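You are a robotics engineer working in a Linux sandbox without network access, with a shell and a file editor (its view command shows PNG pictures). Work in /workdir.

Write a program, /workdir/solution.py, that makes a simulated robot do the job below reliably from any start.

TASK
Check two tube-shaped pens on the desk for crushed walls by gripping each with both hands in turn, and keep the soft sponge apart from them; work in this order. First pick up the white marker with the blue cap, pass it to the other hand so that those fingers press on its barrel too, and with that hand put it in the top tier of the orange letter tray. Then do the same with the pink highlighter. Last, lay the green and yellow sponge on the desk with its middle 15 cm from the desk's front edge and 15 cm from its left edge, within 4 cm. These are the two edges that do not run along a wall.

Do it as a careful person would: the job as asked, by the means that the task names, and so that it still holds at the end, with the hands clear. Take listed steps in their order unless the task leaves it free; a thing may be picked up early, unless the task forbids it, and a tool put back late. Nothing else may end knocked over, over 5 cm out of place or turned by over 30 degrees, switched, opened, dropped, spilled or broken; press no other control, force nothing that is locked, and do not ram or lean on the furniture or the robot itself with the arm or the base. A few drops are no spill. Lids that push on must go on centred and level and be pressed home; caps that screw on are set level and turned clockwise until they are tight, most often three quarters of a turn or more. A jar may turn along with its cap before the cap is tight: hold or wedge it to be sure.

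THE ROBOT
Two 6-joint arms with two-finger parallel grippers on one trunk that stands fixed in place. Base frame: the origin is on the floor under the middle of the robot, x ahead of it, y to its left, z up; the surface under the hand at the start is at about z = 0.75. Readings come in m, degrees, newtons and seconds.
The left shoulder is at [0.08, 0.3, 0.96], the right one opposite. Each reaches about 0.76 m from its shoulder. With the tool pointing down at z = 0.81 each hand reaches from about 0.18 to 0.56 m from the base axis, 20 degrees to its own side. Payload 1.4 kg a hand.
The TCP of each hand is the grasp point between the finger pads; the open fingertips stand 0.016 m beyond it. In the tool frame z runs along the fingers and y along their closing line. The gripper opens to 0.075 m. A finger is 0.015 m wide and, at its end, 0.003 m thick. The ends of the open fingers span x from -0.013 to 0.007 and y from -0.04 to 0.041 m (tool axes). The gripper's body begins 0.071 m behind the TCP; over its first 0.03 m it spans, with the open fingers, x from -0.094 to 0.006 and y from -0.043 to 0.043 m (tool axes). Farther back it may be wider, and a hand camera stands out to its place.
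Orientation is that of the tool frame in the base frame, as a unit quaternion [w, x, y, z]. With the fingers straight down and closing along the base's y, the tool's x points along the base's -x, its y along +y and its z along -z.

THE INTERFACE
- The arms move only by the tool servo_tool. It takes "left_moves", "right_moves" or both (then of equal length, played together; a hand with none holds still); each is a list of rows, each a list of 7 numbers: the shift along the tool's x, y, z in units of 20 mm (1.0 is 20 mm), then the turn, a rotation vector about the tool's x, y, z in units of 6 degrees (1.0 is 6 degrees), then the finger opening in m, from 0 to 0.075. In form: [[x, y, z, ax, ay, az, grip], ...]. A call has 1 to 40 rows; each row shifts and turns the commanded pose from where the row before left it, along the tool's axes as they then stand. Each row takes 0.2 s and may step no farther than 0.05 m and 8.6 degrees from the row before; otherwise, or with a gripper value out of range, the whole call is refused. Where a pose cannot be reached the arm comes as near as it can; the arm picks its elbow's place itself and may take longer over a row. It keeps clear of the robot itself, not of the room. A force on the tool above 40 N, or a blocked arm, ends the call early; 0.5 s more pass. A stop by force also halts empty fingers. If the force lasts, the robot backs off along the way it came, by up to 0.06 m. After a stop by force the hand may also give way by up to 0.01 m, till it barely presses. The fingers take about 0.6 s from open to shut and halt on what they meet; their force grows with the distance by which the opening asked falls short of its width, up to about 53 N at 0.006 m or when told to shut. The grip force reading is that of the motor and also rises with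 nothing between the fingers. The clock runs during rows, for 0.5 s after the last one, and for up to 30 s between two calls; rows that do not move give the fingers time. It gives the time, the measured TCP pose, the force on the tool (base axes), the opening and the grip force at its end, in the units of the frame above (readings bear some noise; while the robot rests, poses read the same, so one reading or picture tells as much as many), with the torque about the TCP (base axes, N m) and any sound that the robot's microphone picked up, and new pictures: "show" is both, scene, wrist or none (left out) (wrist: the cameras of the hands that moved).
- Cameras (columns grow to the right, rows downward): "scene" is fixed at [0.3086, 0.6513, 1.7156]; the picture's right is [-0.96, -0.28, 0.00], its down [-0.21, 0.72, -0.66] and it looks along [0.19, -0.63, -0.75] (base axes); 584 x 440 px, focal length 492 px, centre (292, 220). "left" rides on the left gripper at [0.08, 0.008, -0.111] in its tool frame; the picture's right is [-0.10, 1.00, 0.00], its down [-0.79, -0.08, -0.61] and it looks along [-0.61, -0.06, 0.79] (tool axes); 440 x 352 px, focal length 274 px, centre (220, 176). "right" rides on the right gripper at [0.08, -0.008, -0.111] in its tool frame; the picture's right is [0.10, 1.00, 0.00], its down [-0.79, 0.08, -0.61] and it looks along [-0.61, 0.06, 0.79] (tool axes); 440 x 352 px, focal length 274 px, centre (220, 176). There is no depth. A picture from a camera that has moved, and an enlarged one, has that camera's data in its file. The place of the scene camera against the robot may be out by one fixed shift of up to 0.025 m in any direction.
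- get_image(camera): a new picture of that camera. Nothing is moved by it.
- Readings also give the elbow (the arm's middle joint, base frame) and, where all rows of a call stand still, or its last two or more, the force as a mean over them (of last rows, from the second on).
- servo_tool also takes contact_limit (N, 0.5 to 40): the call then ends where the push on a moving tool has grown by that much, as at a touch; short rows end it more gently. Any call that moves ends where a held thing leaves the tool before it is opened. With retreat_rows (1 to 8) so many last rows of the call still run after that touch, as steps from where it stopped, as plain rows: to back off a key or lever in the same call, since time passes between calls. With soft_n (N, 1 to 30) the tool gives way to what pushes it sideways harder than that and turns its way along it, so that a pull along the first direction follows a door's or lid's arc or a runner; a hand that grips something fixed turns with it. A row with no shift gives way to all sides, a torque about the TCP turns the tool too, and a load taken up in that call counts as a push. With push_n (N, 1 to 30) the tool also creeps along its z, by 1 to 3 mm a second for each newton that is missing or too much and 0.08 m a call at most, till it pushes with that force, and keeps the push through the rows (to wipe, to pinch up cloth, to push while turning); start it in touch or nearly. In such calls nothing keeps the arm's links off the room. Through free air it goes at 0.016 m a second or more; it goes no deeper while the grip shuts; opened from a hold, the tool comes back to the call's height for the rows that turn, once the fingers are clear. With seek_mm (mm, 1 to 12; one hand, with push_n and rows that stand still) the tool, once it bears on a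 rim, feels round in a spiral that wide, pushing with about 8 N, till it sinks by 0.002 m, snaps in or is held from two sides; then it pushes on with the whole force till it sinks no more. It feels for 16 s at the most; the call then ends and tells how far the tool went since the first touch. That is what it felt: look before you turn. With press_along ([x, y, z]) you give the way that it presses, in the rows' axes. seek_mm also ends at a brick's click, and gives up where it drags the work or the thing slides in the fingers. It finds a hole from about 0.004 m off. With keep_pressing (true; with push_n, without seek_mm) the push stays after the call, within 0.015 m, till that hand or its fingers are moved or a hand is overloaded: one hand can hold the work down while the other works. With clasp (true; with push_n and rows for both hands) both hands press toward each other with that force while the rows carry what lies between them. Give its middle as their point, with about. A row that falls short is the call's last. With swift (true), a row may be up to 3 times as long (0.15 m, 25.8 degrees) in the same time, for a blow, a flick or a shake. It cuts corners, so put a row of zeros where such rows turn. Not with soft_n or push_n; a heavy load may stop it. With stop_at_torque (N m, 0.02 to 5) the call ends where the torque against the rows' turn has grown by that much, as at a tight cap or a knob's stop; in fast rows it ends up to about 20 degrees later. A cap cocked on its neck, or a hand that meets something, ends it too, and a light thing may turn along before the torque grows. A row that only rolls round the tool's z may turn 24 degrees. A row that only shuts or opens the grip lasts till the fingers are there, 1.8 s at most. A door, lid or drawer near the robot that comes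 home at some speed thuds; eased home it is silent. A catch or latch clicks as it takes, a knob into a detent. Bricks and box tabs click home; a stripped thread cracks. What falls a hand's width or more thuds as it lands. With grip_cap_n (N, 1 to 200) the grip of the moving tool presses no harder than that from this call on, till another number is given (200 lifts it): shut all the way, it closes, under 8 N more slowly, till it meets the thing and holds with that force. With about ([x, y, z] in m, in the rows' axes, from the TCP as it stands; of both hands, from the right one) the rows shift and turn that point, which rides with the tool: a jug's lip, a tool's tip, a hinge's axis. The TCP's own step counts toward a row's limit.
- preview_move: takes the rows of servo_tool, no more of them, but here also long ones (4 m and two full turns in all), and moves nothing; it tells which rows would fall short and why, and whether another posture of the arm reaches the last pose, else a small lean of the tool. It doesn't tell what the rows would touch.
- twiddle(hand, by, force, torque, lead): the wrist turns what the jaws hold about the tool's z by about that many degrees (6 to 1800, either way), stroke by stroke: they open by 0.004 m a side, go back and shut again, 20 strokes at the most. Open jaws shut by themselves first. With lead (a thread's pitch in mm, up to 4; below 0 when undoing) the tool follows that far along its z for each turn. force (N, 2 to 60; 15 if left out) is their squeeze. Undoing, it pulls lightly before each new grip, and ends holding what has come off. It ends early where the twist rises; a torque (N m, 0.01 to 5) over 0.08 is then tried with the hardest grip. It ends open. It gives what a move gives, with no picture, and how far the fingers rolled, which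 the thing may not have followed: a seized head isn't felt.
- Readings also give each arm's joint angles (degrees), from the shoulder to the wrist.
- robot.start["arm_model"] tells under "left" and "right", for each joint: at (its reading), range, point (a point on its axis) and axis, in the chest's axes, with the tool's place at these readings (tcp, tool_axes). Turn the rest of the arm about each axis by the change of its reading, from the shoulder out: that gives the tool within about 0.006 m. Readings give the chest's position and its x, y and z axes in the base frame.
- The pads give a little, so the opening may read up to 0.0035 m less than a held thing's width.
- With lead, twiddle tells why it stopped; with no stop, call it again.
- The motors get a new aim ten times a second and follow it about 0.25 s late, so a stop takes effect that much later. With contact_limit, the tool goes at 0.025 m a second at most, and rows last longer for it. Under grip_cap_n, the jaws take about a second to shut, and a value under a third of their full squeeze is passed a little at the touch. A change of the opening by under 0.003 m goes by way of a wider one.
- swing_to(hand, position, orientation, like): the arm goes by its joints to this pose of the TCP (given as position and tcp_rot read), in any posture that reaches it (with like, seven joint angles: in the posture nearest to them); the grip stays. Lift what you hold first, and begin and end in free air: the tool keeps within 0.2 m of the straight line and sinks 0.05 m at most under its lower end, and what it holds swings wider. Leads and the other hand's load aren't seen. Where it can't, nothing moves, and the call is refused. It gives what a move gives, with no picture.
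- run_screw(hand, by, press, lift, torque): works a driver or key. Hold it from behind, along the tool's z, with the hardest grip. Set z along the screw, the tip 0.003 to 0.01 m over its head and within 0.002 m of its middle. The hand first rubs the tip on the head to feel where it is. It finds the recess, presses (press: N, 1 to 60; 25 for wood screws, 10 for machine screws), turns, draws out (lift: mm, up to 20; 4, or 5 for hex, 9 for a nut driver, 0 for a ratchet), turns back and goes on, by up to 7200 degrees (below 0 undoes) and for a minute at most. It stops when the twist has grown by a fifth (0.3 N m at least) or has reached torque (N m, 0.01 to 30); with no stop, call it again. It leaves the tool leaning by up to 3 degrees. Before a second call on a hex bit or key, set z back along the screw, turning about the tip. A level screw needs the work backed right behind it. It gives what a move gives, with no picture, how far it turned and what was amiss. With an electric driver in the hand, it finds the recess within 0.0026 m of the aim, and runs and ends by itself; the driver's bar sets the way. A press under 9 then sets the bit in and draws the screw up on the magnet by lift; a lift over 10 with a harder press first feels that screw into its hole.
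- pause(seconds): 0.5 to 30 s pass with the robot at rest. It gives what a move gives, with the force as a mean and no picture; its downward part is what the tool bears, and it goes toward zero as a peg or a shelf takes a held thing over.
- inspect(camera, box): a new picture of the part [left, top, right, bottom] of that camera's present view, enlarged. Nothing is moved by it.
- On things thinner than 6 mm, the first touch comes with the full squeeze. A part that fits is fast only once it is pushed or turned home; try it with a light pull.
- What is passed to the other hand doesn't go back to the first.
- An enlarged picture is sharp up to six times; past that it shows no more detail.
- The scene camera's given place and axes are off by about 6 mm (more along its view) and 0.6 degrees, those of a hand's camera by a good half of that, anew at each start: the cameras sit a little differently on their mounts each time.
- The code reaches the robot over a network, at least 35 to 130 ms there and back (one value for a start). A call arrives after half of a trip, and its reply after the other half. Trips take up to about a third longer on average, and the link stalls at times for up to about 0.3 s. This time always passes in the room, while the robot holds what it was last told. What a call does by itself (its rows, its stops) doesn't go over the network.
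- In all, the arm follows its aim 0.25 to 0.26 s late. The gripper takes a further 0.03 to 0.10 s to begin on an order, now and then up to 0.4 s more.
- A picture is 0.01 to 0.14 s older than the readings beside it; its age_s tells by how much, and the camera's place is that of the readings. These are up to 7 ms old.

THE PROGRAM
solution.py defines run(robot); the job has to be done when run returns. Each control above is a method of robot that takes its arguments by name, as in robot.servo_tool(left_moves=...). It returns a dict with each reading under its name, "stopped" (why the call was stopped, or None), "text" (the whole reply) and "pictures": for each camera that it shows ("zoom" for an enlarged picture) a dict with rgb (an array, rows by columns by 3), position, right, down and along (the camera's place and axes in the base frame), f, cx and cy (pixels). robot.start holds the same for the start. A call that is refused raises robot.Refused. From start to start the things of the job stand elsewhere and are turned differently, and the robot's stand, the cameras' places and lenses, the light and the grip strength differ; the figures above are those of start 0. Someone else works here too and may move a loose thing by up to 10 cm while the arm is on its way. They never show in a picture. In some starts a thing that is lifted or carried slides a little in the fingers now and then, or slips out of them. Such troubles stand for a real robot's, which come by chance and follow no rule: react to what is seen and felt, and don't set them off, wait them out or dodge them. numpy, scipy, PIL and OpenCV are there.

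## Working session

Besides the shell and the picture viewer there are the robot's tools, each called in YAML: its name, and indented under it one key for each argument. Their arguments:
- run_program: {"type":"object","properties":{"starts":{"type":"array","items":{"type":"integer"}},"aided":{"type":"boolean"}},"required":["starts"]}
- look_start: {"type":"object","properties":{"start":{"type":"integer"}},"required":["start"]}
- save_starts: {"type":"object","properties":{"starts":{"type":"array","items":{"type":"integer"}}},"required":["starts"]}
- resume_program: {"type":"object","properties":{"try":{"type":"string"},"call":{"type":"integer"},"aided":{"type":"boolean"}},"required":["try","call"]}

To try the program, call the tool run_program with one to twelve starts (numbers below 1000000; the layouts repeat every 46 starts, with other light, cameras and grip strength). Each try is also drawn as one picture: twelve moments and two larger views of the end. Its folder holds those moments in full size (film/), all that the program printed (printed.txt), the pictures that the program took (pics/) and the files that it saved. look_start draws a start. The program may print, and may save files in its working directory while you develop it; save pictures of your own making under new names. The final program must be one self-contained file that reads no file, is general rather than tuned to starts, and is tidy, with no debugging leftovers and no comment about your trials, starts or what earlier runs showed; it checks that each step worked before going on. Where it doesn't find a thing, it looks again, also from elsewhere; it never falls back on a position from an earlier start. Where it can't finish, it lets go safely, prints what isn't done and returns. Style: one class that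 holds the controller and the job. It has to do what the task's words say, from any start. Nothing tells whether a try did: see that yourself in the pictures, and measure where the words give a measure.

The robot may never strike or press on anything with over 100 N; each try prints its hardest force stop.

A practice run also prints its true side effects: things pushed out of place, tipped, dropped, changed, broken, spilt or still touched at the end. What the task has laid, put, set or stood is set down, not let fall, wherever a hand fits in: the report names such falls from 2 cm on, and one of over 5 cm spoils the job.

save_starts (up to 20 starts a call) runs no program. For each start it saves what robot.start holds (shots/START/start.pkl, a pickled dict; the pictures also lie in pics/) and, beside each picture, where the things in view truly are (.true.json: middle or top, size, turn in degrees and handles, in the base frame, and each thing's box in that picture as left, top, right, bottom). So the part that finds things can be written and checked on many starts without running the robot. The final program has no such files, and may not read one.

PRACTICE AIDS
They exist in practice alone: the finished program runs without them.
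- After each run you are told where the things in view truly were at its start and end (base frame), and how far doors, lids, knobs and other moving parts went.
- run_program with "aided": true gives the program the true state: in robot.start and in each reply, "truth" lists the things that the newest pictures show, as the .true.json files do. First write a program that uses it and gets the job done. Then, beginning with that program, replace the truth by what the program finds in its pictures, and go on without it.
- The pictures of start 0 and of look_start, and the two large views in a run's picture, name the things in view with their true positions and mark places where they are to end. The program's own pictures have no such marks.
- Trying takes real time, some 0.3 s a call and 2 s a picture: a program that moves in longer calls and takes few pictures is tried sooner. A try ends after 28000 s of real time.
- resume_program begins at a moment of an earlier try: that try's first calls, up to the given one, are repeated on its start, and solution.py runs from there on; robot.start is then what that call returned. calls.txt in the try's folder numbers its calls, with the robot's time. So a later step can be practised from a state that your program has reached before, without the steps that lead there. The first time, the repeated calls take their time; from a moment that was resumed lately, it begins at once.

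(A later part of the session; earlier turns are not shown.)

View /workdir/runs/034_start1004/film.png

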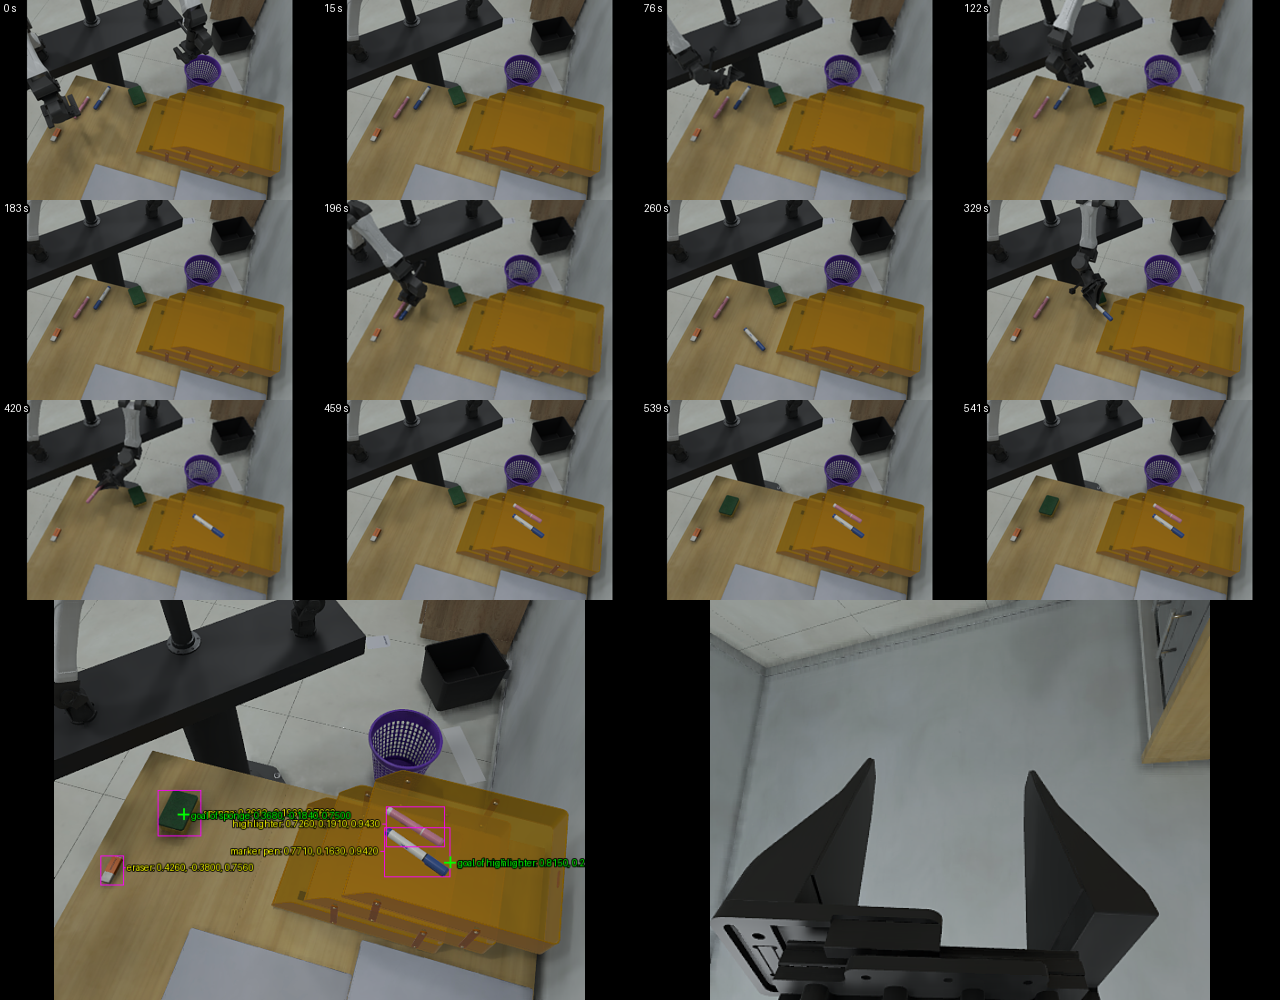

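View /workdir/v/m.png

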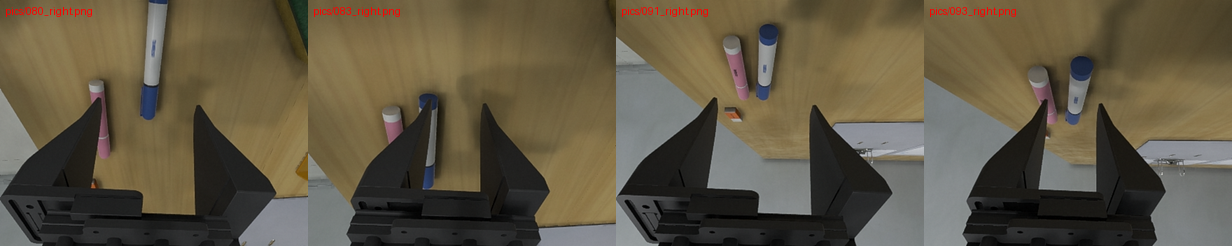

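run_program:
  starts: [1012,1014,1017,1021,1023,1027,1029,1032,1035,1036,1039,1042]

```text
start 1012: the program ran to its end; ended at 482 s after 177 calls; force stops 0; side effects: none; picture: runs/035_start1012/film.png
truly, at the start (base frame, m): marker pen middle [0.506, -0.353, 0.759], turned 60.0 degrees; third letter tray top [0.772, 0.103, 0.934], turned -46.0 degrees; highlighter middle [0.268, -0.364, 0.758], turned 77.0 degrees; sponge middle [0.46, -0.148, 0.766]; desk top top [0.894, -0.377, 0.75], turned -45.0 degrees; eraser middle [0.383, -0.494, 0.756], turned -45.0 degrees; lower front tray link middle [0.636, -0.03, 0.825], turned to 0.0 degrees (shut 0.0, open 39.0); upper front tray link middle [0.689, 0.022, 0.914], turned to 0.0 degrees (shut 0.0, open 39.0); second tray tier middle [0.735, 0.067, 0.856], turned to 0.0 degrees (shut 0.0, open 39.0); three-tier letter tray middle [0.666, -0.001, 0.784], turned -46.0 degrees; lower rear tray link middle [0.758, 0.09, 0.825], turned to 0.0 degrees (shut 0.0, open 39.0); third tray tier middle [0.788, 0.119, 0.945], turned to 0.0 degrees (shut 0.0, open 39.0); voucher file cover middle [0.818, -0.353, 0.752], turned to -0.0 degrees (shut 101.0, open 0.0)
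truly, at the end (base frame, m): marker pen middle [0.736, 0.01, 0.942], turned 8.0 degrees; third letter tray top [0.772, 0.103, 0.934], turned -46.0 degrees; highlighter middle [0.734, 0.077, 0.942], turned 27.0 degrees; sponge middle [0.327, -0.299, 0.766]; desk top top [0.894, -0.377, 0.75], turned -45.0 degrees
truly, parts that move: lower front tray link turns from 0 (shut) to 39 (open) degrees: 0 at the start, 0 to 0 on the way, 0 at the end; upper front tray link turns from 0 (shut) to 39 (open) degrees: 0 at the start, 0 to 0 on the way, 0 at the end; second tray tier turns from 0 (shut) to 39 (open) degrees: 0 at the start, 0 to 0 on the way, 0 at the end; lower rear tray link turns from 0 (shut) to 39 (open) degrees: 0 at the start, 0 to 0 on the way, 0 at the end; third tray tier turns from 0 (shut) to 39 (open) degrees: 0 at the start, 0 to 0 on the way, 0 at the end; voucher file cover turns from 101 (shut) to 0 (open) degrees: -0 at the start, -0 to -0 on the way, -0 at the end; bill file cover turns from 101 (shut) to 0 (open) degrees: -0 at the start, -0 to -0 on the way, -0 at the end; upper rear tray link turns from 0 (shut) to 39 (open) degrees: 0 at the start, 0 to 0 on the way, 0 at the end
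All done.

start 1014: the program ran to its end; ended at 578 s after 218 calls; force stops 0; side effects: none; picture: runs/035_start1014/film.png
truly, at the start (base frame, m): marker pen middle [0.576, -0.132, 0.759], turned 1.0 degrees; third letter tray top [0.781, 0.233, 0.934], turned -46.0 degrees; highlighter middle [0.289, -0.161, 0.758], turned -162.0 degrees; sponge middle [0.449, 0.032, 0.766]; eraser middle [0.392, -0.364, 0.756], turned -45.0 degrees; lower front tray link middle [0.645, 0.1, 0.825], turned to 0.0 degrees (shut 0.0, open 39.0); upper front tray link middle [0.699, 0.152, 0.914], turned to 0.0 degrees (shut 0.0, open 39.0); three-tier letter tray middle [0.675, 0.128, 0.784], turned -46.0 degrees; second tray tier middle [0.744, 0.196, 0.856], turned to 0.0 degrees (shut 0.0, open 39.0); lower rear tray link middle [0.767, 0.219, 0.825], turned to 0.0 degrees (shut 0.0, open 39.0); third tray tier middle [0.797, 0.248, 0.945], turned to 0.0 degrees (shut 0.0, open 39.0); upper rear tray link middle [0.821, 0.272, 0.914], turned to 0.0 degrees (shut 0.0, open 39.0); voucher file cover middle [0.818, -0.282, 0.752], turned to -0.0 degrees (shut 101.0, open 0.0)
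truly, at the end (base frame, m): marker pen middle [0.751, 0.16, 0.942], turned 17.0 degrees; third letter tray top [0.781, 0.233, 0.934], turned -46.0 degrees; highlighter middle [0.735, 0.229, 0.942], turned 44.0 degrees; sponge middle [0.334, -0.23, 0.766]
truly, parts that move: lower front tray link turns from 0 (shut) to 39 (open) degrees: 0 at the start, 0 to 0 on the way, 0 at the end; upper front tray link turns from 0 (shut) to 39 (open) degrees: 0 at the start, 0 to 0 on the way, 0 at the end; second tray tier turns from 0 (shut) to 39 (open) degrees: 0 at the start, 0 to 0 on the way, 0 at the end; lower rear tray link turns from 0 (shut) to 39 (open) degrees: 0 at the start, 0 to 0 on the way, 0 at the end; third tray tier turns from 0 (shut) to 39 (open) degrees: 0 at the start, 0 to 0 on the way, 0 at the end; upper rear tray link turns from 0 (shut) to 39 (open) degrees: 0 at the start, 0 to 0 on the way, 0 at the end; voucher file cover turns from 101 (shut) to 0 (open) degrees: -0 at the start, -0 to -0 on the way, -0 at the end; bill file cover turns from 101 (shut) to 0 (open) degrees: -0 at the start, -0 to -0 on the way, -0 at the end
All done.

start 1017: the program ran to its end; ended at 499 s after 181 calls; force stops 0; side effects: none; picture: runs/035_start1017/film.png
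truly, at the start (base frame, m): marker pen middle [0.456, -0.233, 0.759], turned -61.0 degrees; third letter tray top [0.763, 0.166, 0.934], turned -46.0 degrees; highlighter middle [0.398, -0.334, 0.758], turned -105.0 degrees; sponge middle [0.482, -0.133, 0.766]; eraser middle [0.375, -0.431, 0.756], turned -45.0 degrees; upper front tray link middle [0.681, 0.085, 0.914], turned to 0.0 degrees (shut 0.0, open 39.0); lower front tray link middle [0.628, 0.032, 0.825], turned to 0.0 degrees (shut 0.0, open 39.0); second tray tier middle [0.726, 0.129, 0.856], turned to 0.0 degrees (shut 0.0, open 39.0); three-tier letter tray middle [0.657, 0.061, 0.784], turned -46.0 degrees; lower rear tray link middle [0.75, 0.152, 0.825], turned to 0.0 degrees (shut 0.0, open 39.0); third tray tier middle [0.779, 0.181, 0.945], turned to 0.0 degrees (shut 0.0, open 39.0); upper rear tray link middle [0.803, 0.205, 0.914], turned to 0.0 degrees (shut 0.0, open 39.0); voucher file cover middle [0.818, -0.282, 0.752], turned to -0.0 degrees (shut 101.0, open 0.0)
truly, at the end (base frame, m): marker pen middle [0.737, 0.091, 0.942], turned 21.0 degrees; third letter tray top [0.763, 0.166, 0.934], turned -46.0 degrees; highlighter middle [0.693, 0.139, 0.942], turned 27.0 degrees; sponge middle [0.331, -0.226, 0.766]; eraser middle [0.375, -0.431, 0.756], turned -45.0 degrees
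truly, parts that move: upper front tray link turns from 0 (shut) to 39 (open) degrees: 0 at the start, 0 to 0 on the way, 0 at the end; lower front tray link turns from 0 (shut) to 39 (open) degrees: 0 at the start, 0 to 0 on the way, 0 at the end; second tray tier turns from 0 (shut) to 39 (open) degrees: 0 at the start, 0 to 0 on the way, 0 at the end; lower rear tray link turns from 0 (shut) to 39 (open) degrees: 0 at the start, 0 to 0 on the way, 0 at the end; third tray tier turns from 0 (shut) to 39 (open) degrees: 0 at the start, 0 to 0 on the way, 0 at the end; upper rear tray link turns from 0 (shut) to 39 (open) degrees: 0 at the start, 0 to 0 on the way, 0 at the end; voucher file cover turns from 101 (shut) to 0 (open) degrees: -0 at the start, -0 to -0 on the way, -0 at the end; bill file cover turns from 101 (shut) to 0 (open) degrees: -0 at the start, -0 to -0 on the way, -0 at the end
All done.

start 1021: the program ran to its end; ended at 479 s after 177 calls; force stops 0; side effects: none; picture: runs/035_start1021/film.png
truly, at the start (base frame, m): marker pen middle [0.494, -0.199, 0.759], turned -78.0 degrees; third letter tray top [0.783, 0.16, 0.934], turned -46.0 degrees; highlighter middle [0.257, -0.201, 0.758], turned 62.0 degrees; sponge middle [0.394, -0.064, 0.766]; desk top top [0.894, -0.377, 0.75], turned -45.0 degrees; eraser middle [0.395, -0.437, 0.756], turned -45.0 degrees; lower front tray link middle [0.648, 0.027, 0.825], turned to 0.0 degrees (shut 0.0, open 39.0); upper front tray link middle [0.701, 0.079, 0.914], turned to 0.0 degrees (shut 0.0, open 39.0); second tray tier middle [0.746, 0.123, 0.856], turned to 0.0 degrees (shut 0.0, open 39.0); three-tier letter tray middle [0.677, 0.056, 0.784], turned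 -46.0 degrees; lower rear tray link middle [0.77, 0.147, 0.825], turned to 0.0 degrees (shut 0.0, open 39.0); third tray tier middle [0.799, 0.176, 0.945], turned to 0.0 degrees (shut 0.0, open 39.0); upper rear tray link middle [0.823, 0.199, 0.914], turned to 0.0 degrees (shut 0.0, open 39.0); voucher file cover middle [0.818, -0.353, 0.752], turned to -0.0 degrees (shut 101.0, open 0.0)
truly, at the end (base frame, m): marker pen middle [0.751, 0.074, 0.942], turned 14.0 degrees; third letter tray top [0.783, 0.16, 0.934], turned -46.0 degrees; highlighter middle [0.71, 0.132, 0.943], turned 26.0 degrees; sponge middle [0.329, -0.304, 0.766]; desk top top [0.894, -0.377, 0.75], turned -45.0 degrees
truly, parts that move: lower front tray link turns from 0 (shut) to 39 (open) degrees: 0 at the start, 0 to 0 on the way, 0 at the end; upper front tray link turns from 0 (shut) to 39 (open) degrees: 0 at the start, 0 to 0 on the way, 0 at the end; second tray tier turns from 0 (shut) to 39 (open) degrees: 0 at the start, 0 to 0 on the way, 0 at the end; lower rear tray link turns from 0 (shut) to 39 (open) degrees: 0 at the start, 0 to 0 on the way, 0 at the end; third tray tier turns from 0 (shut) to 39 (open) degrees: 0 at the start, 0 to 0 on the way, 0 at the end; upper rear tray link turns from 0 (shut) to 39 (open) degrees: 0 at the start, 0 to 0 on the way, 0 at the end; voucher file cover turns from 101 (shut) to 0 (open) degrees: -0 at the start, -0 to -0 on the way, -0 at the end; bill file cover turns from 101 (shut) to 0 (open) degrees: -0 at the start, -0 to -0 on the way, -0 at the end
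All done.

start 1023: the program ran to its end; ended at 514 s after 195 calls; force stops 0; side effects: none; picture: runs/035_start1023/film.png
truly, at the start (base frame, m): marker pen middle [0.408, -0.156, 0.759], turned 124.0 degrees; third letter tray top [0.786, 0.188, 0.934], turned -46.0 degrees; highlighter middle [0.265, -0.168, 0.758], turned -157.0 degrees; sponge middle [0.395, -0.008, 0.766]; desk top top [0.929, -0.271, 0.75], turned -45.0 degrees; eraser middle [0.397, -0.409, 0.756], turned -45.0 degrees; lower front tray link middle [0.65, 0.055, 0.825], turned to 0.0 degrees (shut 0.0, open 39.0); upper front tray link middle [0.704, 0.107, 0.914], turned to 0.0 degrees (shut 0.0, open 39.0); three-tier letter tray middle [0.68, 0.084, 0.784], turned -46.0 degrees; second tray tier middle [0.749, 0.152, 0.856], turned to 0.0 degrees (shut 0.0, open 39.0); lower rear tray link middle [0.772, 0.175, 0.825], turned to 0.0 degrees (shut 0.0, open 39.0); third tray tier middle [0.802, 0.204, 0.945], turned to 0.0 degrees (shut 0.0, open 39.0); upper rear tray link middle [0.826, 0.227, 0.914], turned to 0.0 degrees (shut 0.0, open 39.0)
truly, at the end (base frame, m): marker pen middle [0.758, 0.11, 0.942], turned 17.0 degrees; third letter tray top [0.786, 0.188, 0.934], turned -46.0 degrees; highlighter middle [0.71, 0.154, 0.942], turned 24.0 degrees; sponge middle [0.368, -0.191, 0.766]; desk top top [0.929, -0.271, 0.75], turned -45.0 degrees; eraser middle [0.397, -0.409, 0.756], turned -45.0 degrees
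truly, parts that move: lower front tray link turns from 0 (shut) to 39 (open) degrees: 0 at the start, 0 to 0 on the way, 0 at the end; upper front tray link turns from 0 (shut) to 39 (open) degrees: 0 at the start, 0 to 0 on the way, 0 at the end; second tray tier turns from 0 (shut) to 39 (open) degrees: 0 at the start, 0 to 0 on the way, 0 at the end; lower rear tray link turns from 0 (shut) to 39 (open) degrees: 0 at the start, 0 to 0 on the way, 0 at the end; third tray tier turns from 0 (shut) to 39 (open) degrees: 0 at the start, 0 to 0 on the way, 0 at the end; upper rear tray link turns from 0 (shut) to 39 (open) degrees: 0 at the start, 0 to 0 on the way, 0 at the end; bill file cover turns from 101 (shut) to 0 (open) degrees: -0 at the start, -0 to -0 on the way, -0 at the end; voucher file cover turns from 101 (shut) to 0 (open) degrees: -0 at the start, -0 to -0 on the way, -0 at the end
All done.

start 1027: the program ran to its end; ended at 515 s after 200 calls; force stops 0; side effects: none; picture: runs/035_start1027/film.png
truly, at the start (base frame, m): marker pen middle [0.45, -0.193, 0.759], turned 159.0 degrees; third letter tray top [0.725, 0.127, 0.934], turned -46.0 degrees; highlighter middle [0.21, -0.218, 0.758], turned 43.0 degrees; sponge middle [0.37, -0.07, 0.766]; desk top top [0.858, -0.342, 0.75], turned -45.0 degrees; eraser middle [0.337, -0.47, 0.756], turned -45.0 degrees; lower front tray link middle [0.59, -0.006, 0.825], turned to 0.0 degrees (shut 0.0, open 39.0); upper front tray link middle [0.643, 0.046, 0.914], turned to 0.0 degrees (shut 0.0, open 39.0); second tray tier middle [0.688, 0.091, 0.856], turned to 0.0 degrees (shut 0.0, open 39.0); lower rear tray link middle [0.712, 0.114, 0.825], turned to 0.0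 degrees (shut 0.0, open 39.0); three-tier letter tray middle [0.619, 0.023, 0.784], turned -46.0 degrees; third tray tier middle [0.741, 0.143, 0.945], turned to 0.0 degrees (shut 0.0, open 39.0); upper rear tray link middle [0.765, 0.166, 0.914], turned to 0.0 degrees (shut 0.0, open 39.0); voucher file cover middle [0.783, -0.318, 0.752], turned to -0.0 degrees (shut 101.0, open 0.0)
truly, at the end (base frame, m): marker pen middle [0.699, 0.059, 0.942], turned 17.0 degrees; third letter tray top [0.725, 0.128, 0.934], turned -46.0 degrees; highlighter middle [0.658, 0.101, 0.942], turned 25.0 degrees; sponge middle [0.299, -0.263, 0.766]; desk top top [0.858, -0.342, 0.75], turned -45.0 degrees; eraser middle [0.337, -0.47, 0.756], turned -45.0 degrees
truly, parts that move: lower front tray link turns from 0 (shut) to 39 (open) degrees: 0 at the start, 0 to 0 on the way, 0 at the end; upper front tray link turns from 0 (shut) to 39 (open) degrees: 0 at the start, 0 to 0 on the way, 0 at the end; second tray tier turns from 0 (shut) to 39 (open) degrees: 0 at the start, 0 to 0 on the way, 0 at the end; lower rear tray link turns from 0 (shut) to 39 (open) degrees: 0 at the start, 0 to 0 on the way, 0 at the end; third tray tier turns from 0 (shut) to 39 (open) degrees: 0 at the start, 0 to 0 on the way, 0 at the end; upper rear tray link turns from 0 (shut) to 39 (open) degrees: 0 at the start, 0 to 0 on the way, 0 at the end; voucher file cover turns from 101 (shut) to 0 (open) degrees: -0 at the start, -0 to -0 on the way, -0 at the end; bill file cover turns from 101 (shut) to 0 (open) degrees: -0 at the start, -0 to -0 on the way, -0 at the end
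All done.

start 1029: the program ran to its end; ended at 519 s after 189 calls; force stops 0; side effects: none; picture: runs/035_start1029/film.png
truly, at the start (base frame, m): marker pen middle [0.548, -0.241, 0.759], turned -136.0 degrees; third letter tray top [0.782, 0.114, 0.934], turned -46.0 degrees; highlighter middle [0.508, -0.378, 0.758], turned 14.0 degrees; sponge middle [0.473, -0.12, 0.766]; desk top top [0.894, -0.377, 0.75], turned -45.0 degrees; eraser middle [0.394, -0.483, 0.756], turned -45.0 degrees; lower front tray link middle [0.647, -0.019, 0.825], turned to 0.0 degrees (shut 0.0, open 39.0); upper front tray link middle [0.7, 0.033, 0.914], turned to 0.0 degrees (shut 0.0, open 39.0); second tray tier middle [0.745, 0.077, 0.856], turned to 0.0 degrees (shut 0.0, open 39.0); three-tier letter tray middle [0.676, 0.01, 0.784], turned -46.0 degrees; lower rear tray link middle [0.769, 0.101, 0.825], turned to 0.0 degrees (shut 0.0, open 39.0); third tray tier middle [0.798, 0.13, 0.945], turned to 0.0 degrees (shut 0.0, open 39.0); voucher file cover middle [0.818, -0.353, 0.752], turned to -0.0 degrees (shut 101.0, open 0.0)
truly, at the end (base frame, m): marker pen middle [0.74, 0.003, 0.942], turned 5.0 degrees; third letter tray top [0.782, 0.114, 0.934], turned -46.0 degrees; highlighter middle [0.732, 0.082, 0.942], turned 28.0 degrees; sponge middle [0.333, -0.298, 0.766]; desk top top [0.894, -0.377, 0.75], turned -45.0 degrees; eraser middle [0.394, -0.483, 0.756], turned -45.0 degrees
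truly, parts that move: lower front tray link turns from 0 (shut) to 39 (open) degrees: 0 at the start, 0 to 0 on the way, 0 at the end; upper front tray link turns from 0 (shut) to 39 (open) degrees: 0 at the start, 0 to 0 on the way, 0 at the end; second tray tier turns from 0 (shut) to 39 (open) degrees: 0 at the start, 0 to 0 on the way, 0 at the end; lower rear tray link turns from 0 (shut) to 39 (open) degrees: 0 at the start, 0 to 0 on the way, 0 at the end; third tray tier turns from 0 (shut) to 39 (open) degrees: 0 at the start, 0 to 0 on the way, 0 at the end; voucher file cover turns from 101 (shut) to 0 (open) degrees: -0 at the start, -0 to -0 on the way, -0 at the end; upper rear tray link turns from 0 (shut) to 39 (open) degrees: 0 at the start, 0 to 0 on the way, 0 at the end; bill file cover turns from 101 (shut) to 0 (open) degrees: -0 at the start, -0 to -0 on the way, -0 at the end
Trouble in passing the marker into the top tier: the marker isn't under the hand
All done.

start 1032: the program ran to its end; ended at 497 s after 185 calls; force stops 0; side effects: none; picture: runs/035_start1032/film.png
truly, at the start (base frame, m): marker pen middle [0.538, -0.271, 0.759], turned -80.0 degrees; third letter tray top [0.807, 0.139, 0.934], turned -46.0 degrees; highlighter middle [0.346, -0.331, 0.758], turned 17.0 degrees; sponge middle [0.482, -0.133, 0.766]; desk top top [0.929, -0.342, 0.75], turned -45.0 degrees; eraser middle [0.419, -0.458, 0.756], turned -45.0 degrees; lower front tray link middle [0.672, 0.006, 0.825], turned to 0.0 degrees (shut 0.0, open 39.0); upper front tray link middle [0.725, 0.058, 0.914], turned to 0.0 degrees (shut 0.0, open 39.0); second tray tier middle [0.77, 0.102, 0.856], turned to 0.0 degrees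 (shut 0.0, open 39.0); three-tier letter tray middle [0.701, 0.034, 0.784], turned -46.0 degrees; lower rear tray link middle [0.794, 0.125, 0.825], turned to 0.0 degrees (shut 0.0, open 39.0)
truly, at the end (base frame, m): marker pen middle [0.763, 0.069, 0.943], turned 13.0 degrees; third letter tray top [0.807, 0.139, 0.934], turned -46.0 degrees; highlighter middle [0.741, 0.102, 0.942], turned 27.0 degrees; sponge middle [0.373, -0.263, 0.766]; desk top top [0.929, -0.342, 0.75], turned -45.0 degrees; eraser middle [0.419, -0.458, 0.756], turned -45.0 degrees
truly, parts that move: lower front tray link turns from 0 (shut) to 39 (open) degrees: 0 at the start, 0 to 0 on the way, 0 at the end; upper front tray link turns from 0 (shut) to 39 (open) degrees: 0 at the start, 0 to 0 on the way, 0 at the end; second tray tier turns from 0 (shut) to 39 (open) degrees: 0 at the start, 0 to 0 on the way, 0 at the end; lower rear tray link turns from 0 (shut) to 39 (open) degrees: 0 at the start, 0 to 0 on the way, 0 at the end; voucher file cover turns from 101 (shut) to 0 (open) degrees: -0 at the start, -0 to -0 on the way, -0 at the end; third tray tier turns from 0 (shut) to 39 (open) degrees: 0 at the start, 0 to 0 on the way, 0 at the end; upper rear tray link turns from 0 (shut) to 39 (open) degrees: 0 at the start, 0 to 0 on the way, 0 at the end; bill file cover turns from 101 (shut) to 0 (open) degrees: -0 at the start, -0 to -0 on the way, -0 at the end
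All done.

start 1035: the program ran to its end; ended at 602 s after 247 calls; force stops 0; side effects: none; picture: runs/035_start1035/film.png
truly, at the start (base frame, m): marker pen middle [0.518, -0.146, 0.759], turned 46.0 degrees; third letter tray top [0.777, 0.237, 0.934], turned -46.0 degrees; highlighter middle [0.288, -0.169, 0.758], turned -174.0 degrees; sponge middle [0.418, -0.013, 0.766]; eraser middle [0.388, -0.36, 0.756], turned -45.0 degrees; lower front tray link middle [0.641, 0.104, 0.825], turned to 0.0 degrees (shut 0.0, open 39.0); upper front tray link middle [0.694, 0.156, 0.914], turned to 0.0 degrees (shut 0.0, open 39.0); three-tier letter tray middle [0.67, 0.133, 0.784], turned -46.0 degrees; second tray tier middle [0.74, 0.201, 0.856], turned to 0.0 degrees (shut 0.0, open 39.0); lower rear tray link middle [0.763, 0.224, 0.825], turned to 0.0 degrees (shut 0.0, open 39.0); third tray tier middle [0.793, 0.253, 0.945], turned to 0.0 degrees (shut 0.0, open 39.0); upper rear tray link middle [0.816, 0.276, 0.914], turned to 0.0 degrees (shut 0.0, open 39.0); voucher file cover middle [0.818, -0.282, 0.752], turned to -0.0 degrees (shut 101.0, open 0.0)
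truly, at the end (base frame, m): marker pen middle [0.753, 0.168, 0.942], turned 16.0 degrees; third letter tray top [0.777, 0.237, 0.934], turned -46.0 degrees; highlighter middle [0.733, 0.256, 0.942], turned 49.0 degrees; sponge middle [0.329, -0.219, 0.766]; desk top top [0.894, -0.306, 0.75], turned -45.0 degrees; eraser middle [0.388, -0.36, 0.756], turned -45.0 degrees
truly, parts that move: lower front tray link turns from 0 (shut) to 39 (open) degrees: 0 at the start, 0 to 0 on the way, 0 at the end; upper front tray link turns from 0 (shut) to 39 (open) degrees: 0 at the start, 0 to 0 on the way, 0 at the end; second tray tier turns from 0 (shut) to 39 (open) degrees: 0 at the start, 0 to 0 on the way, 0 at the end; lower rear tray link turns from 0 (shut) to 39 (open) degrees: 0 at the start, 0 to 0 on the way, 0 at the end; third tray tier turns from 0 (shut) to 39 (open) degrees: 0 at the start, 0 to 0 on the way, 0 at the end; upper rear tray link turns from 0 (shut) to 39 (open) degrees: 0 at the start, 0 to 0 on the way, 0 at the end; voucher file cover turns from 101 (shut) to 0 (open) degrees: -0 at the start, -0 to -0 on the way, -0 at the end; bill file cover turns from 101 (shut) to 0 (open) degrees: -0 at the start, -0 to -0 on the way, -0 at the end
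Trouble in laying the sponge at its place: the hand didn't get down on the sponge
All done.

start 1036: the program ran to its end; ended at 583 s after 201 calls; force stops 0; side effects: none; picture: runs/035_start1036/film.png
truly, at the start (base frame, m): marker pen middle [0.468, 0.199, 0.759], turned 86.0 degrees; third letter tray top [0.392, 0.667, 0.934], turned -1.0 degrees; highlighter middle [0.311, 0.077, 0.758], turned -32.0 degrees; sponge middle [0.359, 0.236, 0.766]; desk top top [0.849, 0.366, 0.75], turned 0.0 degrees; lower front tray link middle [0.39, 0.477, 0.825], turned to 0.0 degrees (shut 0.0, open 39.0); three-tier letter tray middle [0.39, 0.518, 0.784], turned -1.0 degrees; second tray tier middle [0.391, 0.615, 0.856], turned to 0.0 degrees (shut 0.0, open 39.0); eraser middle [0.54, -0.03, 0.756], turned 0.0 degrees; third tray tier middle [0.392, 0.689, 0.945], turned to 0.0 degrees (shut 0.0, open 39.0); voucher file cover middle [0.778, 0.329, 0.752], turned to -0.0 degrees (shut 101.0, open 0.0); upper rear tray link middle [0.392, 0.722, 0.914], turned to 0.0 degrees (shut 0.0, open 39.0)
truly, at the end (base frame, m): marker pen middle [0.447, 0.597, 0.943], turned 87.0 degrees; third letter tray top [0.391, 0.667, 0.934], turned -1.0 degrees; highlighter middle [0.348, 0.599, 0.942], turned 90.0 degrees; sponge middle [0.398, 0.032, 0.766]; desk top top [0.849, 0.366, 0.75], turned 0.0 degrees; upper front tray link middle [0.39, 0.551, 0.914], turned to 0.0 degrees (shut 0.0, open 39.0); third tray tier middle [0.392, 0.689, 0.945], turned to 0.0 degrees (shut 0.0, open 39.0); second tray tier middle [0.391, 0.615, 0.856], turned to 0.0 degrees (shut 0.0, open 39.0); lower front tray link middle [0.39, 0.477, 0.825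], turned to 0.0 degrees (shut 0.0, open 39.0); upper rear tray link middle [0.392, 0.722, 0.914], turned to 0.0 degrees (shut 0.0, open 39.0); lower rear tray link middle [0.391, 0.648, 0.825], turned to 0.0 degrees (shut 0.0, open 39.0); three-tier letter tray middle [0.39, 0.518, 0.784], turned -1.0 degrees
truly, parts that move: lower front tray link turns from 0 (shut) to 39 (open) degrees: 0 at the start, 0 to 0 on the way, 0 at the end; second tray tier turns from 0 (shut) to 39 (open) degrees: 0 at the start, 0 to 0 on the way, 0 at the end; third tray tier turns from 0 (shut) to 39 (open) degrees: 0 at the start, 0 to 0 on the way, 0 at the end; voucher file cover turns from 101 (shut) to 0 (open) degrees: -0 at the start, -0 to -0 on the way, -0 at the end; upper rear tray link turns from 0 (shut) to 39 (open) degrees: 0 at the start, 0 to 0 on the way, 0 at the end; upper front tray link turns from 0 (shut) to 39 (open) degrees: 0 at the start, 0 to 0 on the way, 0 at the end; lower rear tray link turns from 0 (shut) to 39 (open) degrees: 0 at the start, 0 to 0 on the way, 0 at the end; bill file cover turns from 101 (shut) to 0 (open) degrees: -0 at the start, -0 to -0 on the way, -0 at the end
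All done.

start 1039: the program ran to its end; ended at 496 s after 178 calls; force stops 0; side effects: none; picture: runs/035_start1039/film.png
truly, at the start (base frame, m): marker pen middle [0.389, -0.269, 0.759], turned -146.0 degrees; third letter tray top [0.737, 0.206, 0.934], turned -46.0 degrees; highlighter middle [0.257, -0.194, 0.758], turned 83.0 degrees; sponge middle [0.356, -0.029, 0.766]; desk top top [0.858, -0.342, 0.75], turned -45.0 degrees; eraser middle [0.349, -0.391, 0.756], turned -45.0 degrees; lower front tray link middle [0.602, 0.073, 0.825], turned to 0.0 degrees (shut 0.0, open 39.0); upper front tray link middle [0.655, 0.125, 0.914], turned to 0.0 degrees (shut 0.0, open 39.0); second tray tier middle [0.7, 0.169, 0.856], turned to 0.0 degrees (shut 0.0, open 39.0); three-tier letter tray middle [0.631, 0.101, 0.784], turned -46.0 degrees; lower rear tray link middle [0.724, 0.193, 0.825], turned to 0.0 degrees (shut 0.0, open 39.0); third tray tier middle [0.753, 0.222, 0.945], turned to 0.0 degrees (shut 0.0, open 39.0); upper rear tray link middle [0.777, 0.245, 0.914], turned to 0.0 degrees (shut 0.0, open 39.0); voucher file cover middle [0.783, -0.318, 0.752], turned to -0.0 degrees (shut 101.0, open 0.0)
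truly, at the end (base frame, m): marker pen middle [0.7, 0.123, 0.944], turned 14.0 degrees; third letter tray top [0.737, 0.206, 0.934], turned -46.0 degrees; highlighter middle [0.686, 0.208, 0.942], turned 46.0 degrees; sponge middle [0.29, -0.265, 0.766]; desk top top [0.858, -0.342, 0.75], turned -45.0 degrees
truly, parts that move: lower front tray link turns from 0 (shut) to 39 (open) degrees: 0 at the start, 0 to 0 on the way, 0 at the end; upper front tray link turns from 0 (shut) to 39 (open) degrees: 0 at the start, 0 to 0 on the way, 0 at the end; second tray tier turns from 0 (shut) to 39 (open) degrees: 0 at the start, 0 to 0 on the way, 0 at the end; lower rear tray link turns from 0 (shut) to 39 (open) degrees: 0 at the start, 0 to 0 on the way, 0 at the end; third tray tier turns from 0 (shut) to 39 (open) degrees: 0 at the start, 0 to 0 on the way, 0 at the end; upper rear tray link turns from 0 (shut) to 39 (open) degrees: 0 at the start, 0 to 0 on the way, 0 at the end; voucher file cover turns from 101 (shut) to 0 (open) degrees: -0 at the start, -0 to -0 on the way, -0 at the end; bill file cover turns from 101 (shut) to 0 (open) degrees: -0 at the start, -0 to -0 on the way, -0 at the end
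All done.

start 1042: the program ran to its end; ended at 543 s after 212 calls; force stops 0; side effects: none; picture: runs/035_start1042/film.png
truly, at the start (base frame, m): marker pen middle [0.545, -0.22, 0.759], turned 133.0 degrees; third letter tray top [0.779, 0.181, 0.934], turned -46.0 degrees; highlighter middle [0.269, -0.202, 0.758], turned 4.0 degrees; sponge middle [0.391, -0.029, 0.766]; desk top top [0.894, -0.306, 0.75], turned -45.0 degrees; eraser middle [0.39, -0.416, 0.756], turned -45.0 degrees; lower front tray link middle [0.643, 0.048, 0.825], turned to 0.0 degrees (shut 0.0, open 39.0); upper front tray link middle [0.697, 0.1, 0.914], turned to 0.0 degrees (shut 0.0, open 39.0); three-tier letter tray middle [0.673, 0.077, 0.784], turned -46.0 degrees; second tray tier middle [0.742, 0.145, 0.856], turned to 0.0 degrees (shut 0.0, open 39.0); lower rear tray link middle [0.765, 0.168, 0.825], turned to 0.0 degrees (shut 0.0, open 39.0); third tray tier middle [0.795, 0.197, 0.945], turned to 0.0 degrees (shut 0.0, open 39.0); upper rear tray link middle [0.818, 0.22, 0.914], turned to 0.0 degrees (shut 0.0, open 39.0); voucher file cover middle [0.818, -0.282, 0.752], turned to -0.0 degrees (shut 101.0, open 0.0)
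truly, at the end (base frame, m): marker pen middle [0.749, 0.103, 0.944], turned 14.0 degrees; third letter tray top [0.779, 0.181, 0.934], turned -46.0 degrees; highlighter middle [0.697, 0.158, 0.943], turned 36.0 degrees; sponge middle [0.331, -0.235, 0.766]; desk top top [0.894, -0.306, 0.75], turned -45.0 degrees; eraser middle [0.39, -0.416, 0.756], turned -45.0 degrees
truly, parts that move: lower front tray link turns from 0 (shut) to 39 (open) degrees: 0 at the start, 0 to 0 on the way, 0 at the end; upper front tray link turns from 0 (shut) to 39 (open) degrees: 0 at the start, 0 to 0 on the way, 0 at the end; second tray tier turns from 0 (shut) to 39 (open) degrees: 0 at the start, 0 to 0 on the way, 0 at the end; lower rear tray link turns from 0 (shut) to 39 (open) degrees: 0 at the start, 0 to 0 on the way, 0 at the end; third tray tier turns from 0 (shut) to 39 (open) degrees: 0 at the start, 0 to 0 on the way, 0 at the end; upper rear tray link turns from 0 (shut) to 39 (open) degrees: 0 at the start, 0 to 0 on the way, 0 at the end; voucher file cover turns from 101 (shut) to 0 (open) degrees: -0 at the start, -0 to -0 on the way, -0 at the end; bill file cover turns from 101 (shut) to 0 (open) degrees: -0 at the start, -0 to -0 on the way, -0 at the end
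Trouble in passing the marker into the top tier: no way to grip the marker
All done.
```

```bash
cd /workdir && cmp solution.py dev/solution_final_034.py && echo same && wc solution.py && cat dev/measure.py && python dev/measure.py <<'EOF'
1012 .736 .01 .942 8 .734 .077 .942 27 .327 -.299
1014 .751 .16 .942 17 .735 .229 .942 44 .334 -.23
1017 .737 .091 .942 21 .693 .139 .942 27 .331 -.226
1021 .751 .074 .942 14 .71 .132 .943 26 .329 -.304
1023 .758 .11 .942 17 .71 .154 .942 24 .368 -.191
1027 .699 .059 .942 17 .658 .101 .942 25 .299 -.263
1029 .74 .003 .942 5 .732 .082 .942 28 .333 -.298
1032 .763 .069 .943 13 .741 .102 .942 27 .373 -.263
1035 .753 .168 .942 16 .733 .256 .942 49 .329 -.219
1036 .447 .597 .943 87 .348 .599 .942 90 .398 .032
1039 .7 .123 .944 14 .686 .208 .942 46 .29 -.265
1042 .749 .103 .944 14 .697 .158 .943 36 .331 -.235
EOF
```

```text
same
 1316  7449 62593 solution.py
"""stdin rows: start mx my mz myaw hx hy hz hyaw sx sy"""
import sys,json; sys.path.insert(0,'/workdir/dev')
from tab import truth
exec(open('/workdir/src/a_head.py').read())
D=json.load(open('/workdir/dev/desks.json'))
for l in sys.stdin:
    s,*v=l.split(); s=int(s); v=list(map(float,v)); t=truth(s%46)['third letter tray']; Y=shift(*t['top'])@turn('z',t['yaw']+90); k=D[str(s%46)]
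    C=shift(*k[:3])@turn('z',k[3]-.4)@shift(-1.207/2,-.981/2); line=str(s)
    for n,p in zip(PENS,(v[:4],v[4:8])):
        e=carry(inv(Y)@shift(*p[:3])@turn('z',p[3]),np.array([[-1,0,0],[1,0,0]])*THINGS[n].half[0])
        line+=' | %s ends %d mm inside, %d mm over floor'%(n[:4],1e3*(TIER_HALF-abs(e[:,:2])).min(),round(1e3*e[0,2]))
    q=origin(inv(C)@shift(v[8],v[9],.766)); print(line,'| sponge left %.1f front %.1f cm, off %.1f'%(q[0]*100,q[1]*100,100*norm(q[:2]-.15)))
1012 | mark ends 32 mm inside, 8 mm over floor | high ends 74 mm inside, 8 mm over floor | sponge left 15.0 front 14.2 cm, off 0.8
1014 | mark ends 45 mm inside, 8 mm over floor | high ends 81 mm inside, 8 mm over floor | sponge left 15.6 front 14.5 cm, off 0.8
1017 | mark ends 45 mm inside, 8 mm over floor | high ends 50 mm inside, 8 mm over floor | sponge left 15.1 front 14.6 cm, off 0.4
1021 | mark ends 36 mm inside, 8 mm over floor | high ends 48 mm inside, 9 mm over floor | sponge left 15.5 front 13.9 cm, off 1.2
1023 | mark ends 43 mm inside, 8 mm over floor | high ends 42 mm inside, 8 mm over floor | sponge left 15.3 front 14.7 cm, off 0.4
1027 | mark ends 51 mm inside, 8 mm over floor | high ends 54 mm inside, 8 mm over floor | sponge left 15.5 front 14.8 cm, off 0.5
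1029 | mark ends 18 mm inside, 8 mm over floor | high ends 61 mm inside, 8 mm over floor | sponge left 15.3 front 14.7 cm, off 0.5
1032 | mark ends 39 mm inside, 9 mm over floor | high ends 46 mm inside, 8 mm over floor | sponge left 15.7 front 15.0 cm, off 0.7
1035 | mark ends 53 mm inside, 8 mm over floor | high ends 77 mm inside, 8 mm over floor | sponge left 14.5 front 14.9 cm, off 0.5
1036 | mark ends 41 mm inside, 9 mm over floor | high ends 48 mm inside, 8 mm over floor | sponge left 15.5 front 15.3 cm, off 0.6
1039 | mark ends 35 mm inside, 10 mm over floor | high ends 81 mm inside, 8 mm over floor | sponge left 15.0 front 14.0 cm, off 1.0
1042 | mark ends 43 mm inside, 10 mm over floor | high ends 42 mm inside, 9 mm over floor | sponge left 15.8 front 13.9 cm, off 1.3
```

```bash
cd /workdir && ls runs | tail -30; for s in 1029 1035 1042; do d=runs/035_start$s; echo == $d; ls $d; cat $d/printed.txt; ls $d/pics | wc -l; done
```

```text
033_start102
033_start51
033_start53
033_start54
033_start55
033_start58
034_start1000
034_start1001
034_start1002
034_start1003
034_start1004
034_start1005
034_start1006
034_start1007
034_start1008
034_start1009
034_start1010
034_start1011
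035_start1012
035_start1014
035_start1017
035_start1021
035_start1023
035_start1027
035_start1029
035_start1032
035_start1035
035_start1036
035_start1039
035_start1042
== runs/035_start1029
calls.txt
film
film.png
pics
printed.txt
solution.py
Trouble in passing the marker into the top tier: the marker isn't under the hand
All done.
138
== runs/035_start1035
calls.txt
film
film.png
pics
printed.txt
solution.py
Trouble in laying the sponge at its place: the hand didn't get down on the sponge
All done.
186
== runs/035_start1042
calls.txt
film
film.png
pics
printed.txt
solution.py
Trouble in passing the marker into the top tier: no way to grip the marker
All done.
150
```

```bash
cd /workdir && for s in 1029 1035 1042; do d=runs/035_start$s; echo == $d; ls $d/pics | grep png | tr '\n' ' '; echo; wc -l $d/calls.txt; done; cut -c1-200 runs/035_start1029/calls.txt | head -70
```

```text
== runs/035_start1029
000_left.png 000_right.png 000_scene.png 007_scene.png 008_scene.png 009_scene.png 010_zoom.png 015_right.png 020_right.png 026_right.png 032_right.png 037_right.png 041_right.png 048_left.png 053_left.png 058_left.png 063_left.png 067_left.png 071_left.png 075_scene.png 076_zoom.png 077_scene.png 078_scene.png 079_scene.png 080_zoom.png 082_right.png 085_right.png 088_scene.png 089_zoom.png 091_right.png 093_right.png 096_right.png 099_right.png 101_right.png 105_left.png 113_scene.png 116_scene.png 130_scene.png 131_zoom.png 132_scene.png 133_zoom.png 135_right.png 137_right.png 139_right.png 143_right.png 145_right.png 149_left.png 158_scene.png 160_scene.png 174_scene.png 175_zoom.png 176_scene.png 178_right.png 180_right.png 183_scene.png 184_zoom.png 186_right.png 189_right.png 192_right.png 194_right.png 196_right.png 198_right.png 201_right.png 205_right.png 213_right.png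 216_scene.png 217_zoom.png 218_scene.png 219_zoom.png 
189 runs/035_start1029/calls.txt
== runs/035_start1035
000_left.png 000_right.png 000_scene.png 007_scene.png 008_scene.png 009_scene.png 010_zoom.png 015_right.png 020_right.png 025_right.png 031_right.png 036_right.png 040_right.png 047_left.png 052_left.png 057_left.png 063_left.png 067_left.png 071_left.png 073_scene.png 074_zoom.png 075_scene.png 076_scene.png 077_scene.png 078_zoom.png 080_right.png 083_right.png 086_right.png 088_right.png 090_right.png 094_right.png 098_right.png 101_left.png 112_scene.png 114_scene.png 125_scene.png 126_zoom.png 127_scene.png 128_zoom.png 130_right.png 132_right.png 134_right.png 138_right.png 140_right.png 142_right.png 153_scene.png 154_zoom.png 156_right.png 158_right.png 160_right.png 164_right.png 167_right.png 170_left.png 181_scene.png 184_scene.png 196_scene.png 197_zoom.png 198_scene.png 200_right.png 203_right.png 206_scene.png 207_zoom.png 210_right.png 212_right.png 214_right.png 216_right.png 218_right.png 220_right.png 222_right.png 224_right.png 227_right.png 229_right.png 231_right.png 233_right.png 235_right.png 237_right.png 239_right.png 241_right.png 245_scene.png 246_zoom.png 249_right.png 251_right.png 253_right.png 255_right.png 257_right.png 259_right.png 263_right.png 265_right.png 273_right.png 276_scene.png 277_zoom.png 278_scene.png 279_zoom.png 
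247 runs/035_start1035/calls.txt
== runs/035_start1042
000_left.png 000_right.png 000_scene.png 007_scene.png 008_scene.png 009_scene.png 010_zoom.png 015_right.png 020_right.png 025_right.png 031_right.png 036_right.png 040_right.png 047_left.png 052_left.png 057_left.png 062_left.png 067_left.png 071_left.png 074_scene.png 075_zoom.png 076_scene.png 077_scene.png 078_scene.png 079_zoom.png 081_right.png 084_right.png 087_scene.png 088_zoom.png 091_right.png 094_right.png 096_right.png 099_right.png 102_right.png 113_scene.png 114_zoom.png 116_right.png 118_right.png 120_right.png 124_right.png 126_right.png 129_left.png 140_scene.png 142_scene.png 155_scene.png 156_zoom.png 157_scene.png 158_zoom.png 160_right.png 162_right.png 164_right.png 167_right.png 170_right.png 173_left.png 182_scene.png 184_scene.png 200_scene.png 201_zoom.png 202_scene.png 204_right.png 207_right.png 210_scene.png 211_zoom.png 213_right.png 215_right.png 217_right.png 219_right.png 221_right.png 224_right.png 228_right.png 236_right.png 239_scene.png 240_zoom.png 241_scene.png 242_zoom.png 
212 runs/035_start1042/calls.txt
1 2.4 s servo_tool
2 7.1 s servo_tool
3 9.3 s servo_tool
4 14.0 s servo_tool
5 14.1 s get_image
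6 14.6 s get_image
7 15.4 s get_image
8 15.7 s inspect
9 26.1 s servo_tool
10 28.9 s servo_tool
11 30.1 s servo_tool
12 30.2 s get_image
13 39.4 s servo_tool
14 42.8 s servo_tool
15 44.0 s servo_tool
16 44.1 s get_image
17 53.3 s servo_tool
18 59.1 s servo_tool
19 60.3 s servo_tool
20 60.4 s get_image
21 70.5 s servo_tool
22 76.5 s servo_tool
23 77.8 s servo_tool
24 77.9 s get_image
25 87.3 s servo_tool
26 88.3 s servo_tool
27 89.5 s servo_tool
28 89.7 s get_image
29 97.9 s servo_tool
30 99.1 s servo_tool
31 99.2 s get_image
32 107.0 s servo_tool
33 117.3 s servo_tool
34 121.7 s servo_tool
35 123.0 s servo_tool
36 123.0 s get_image
37 132.4 s servo_tool
38 135.7 s servo_tool
39 136.9 s servo_tool
40 136.9 s get_image
41 146.4 s servo_tool
42 148.0 s servo_tool
43 149.2 s servo_tool
44 149.3 s get_image
45 159.0 s servo_tool
46 162.6 s servo_tool
47 163.8 s servo_tool
48 163.9 s get_image
49 172.5 s servo_tool
50 173.7 s servo_tool
51 173.8 s get_image
52 181.9 s servo_tool
53 183.1 s servo_tool
54 183.2 s get_image
55 193.0 s servo_tool
56 195.2 s servo_tool
57 195.5 s get_image
58 195.8 s inspect
59 196.2 s get_image
60 196.9 s get_image
61 197.8 s get_image
62 198.3 s inspect
63 206.0 s servo_tool
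64 206.1 s get_image
65 208.5 s servo_tool
66 208.6 s get_image
67 210.9 s servo_tool
68 218.4 s servo_tool
69 218.6 s get_image
70 219.0 s inspect
```

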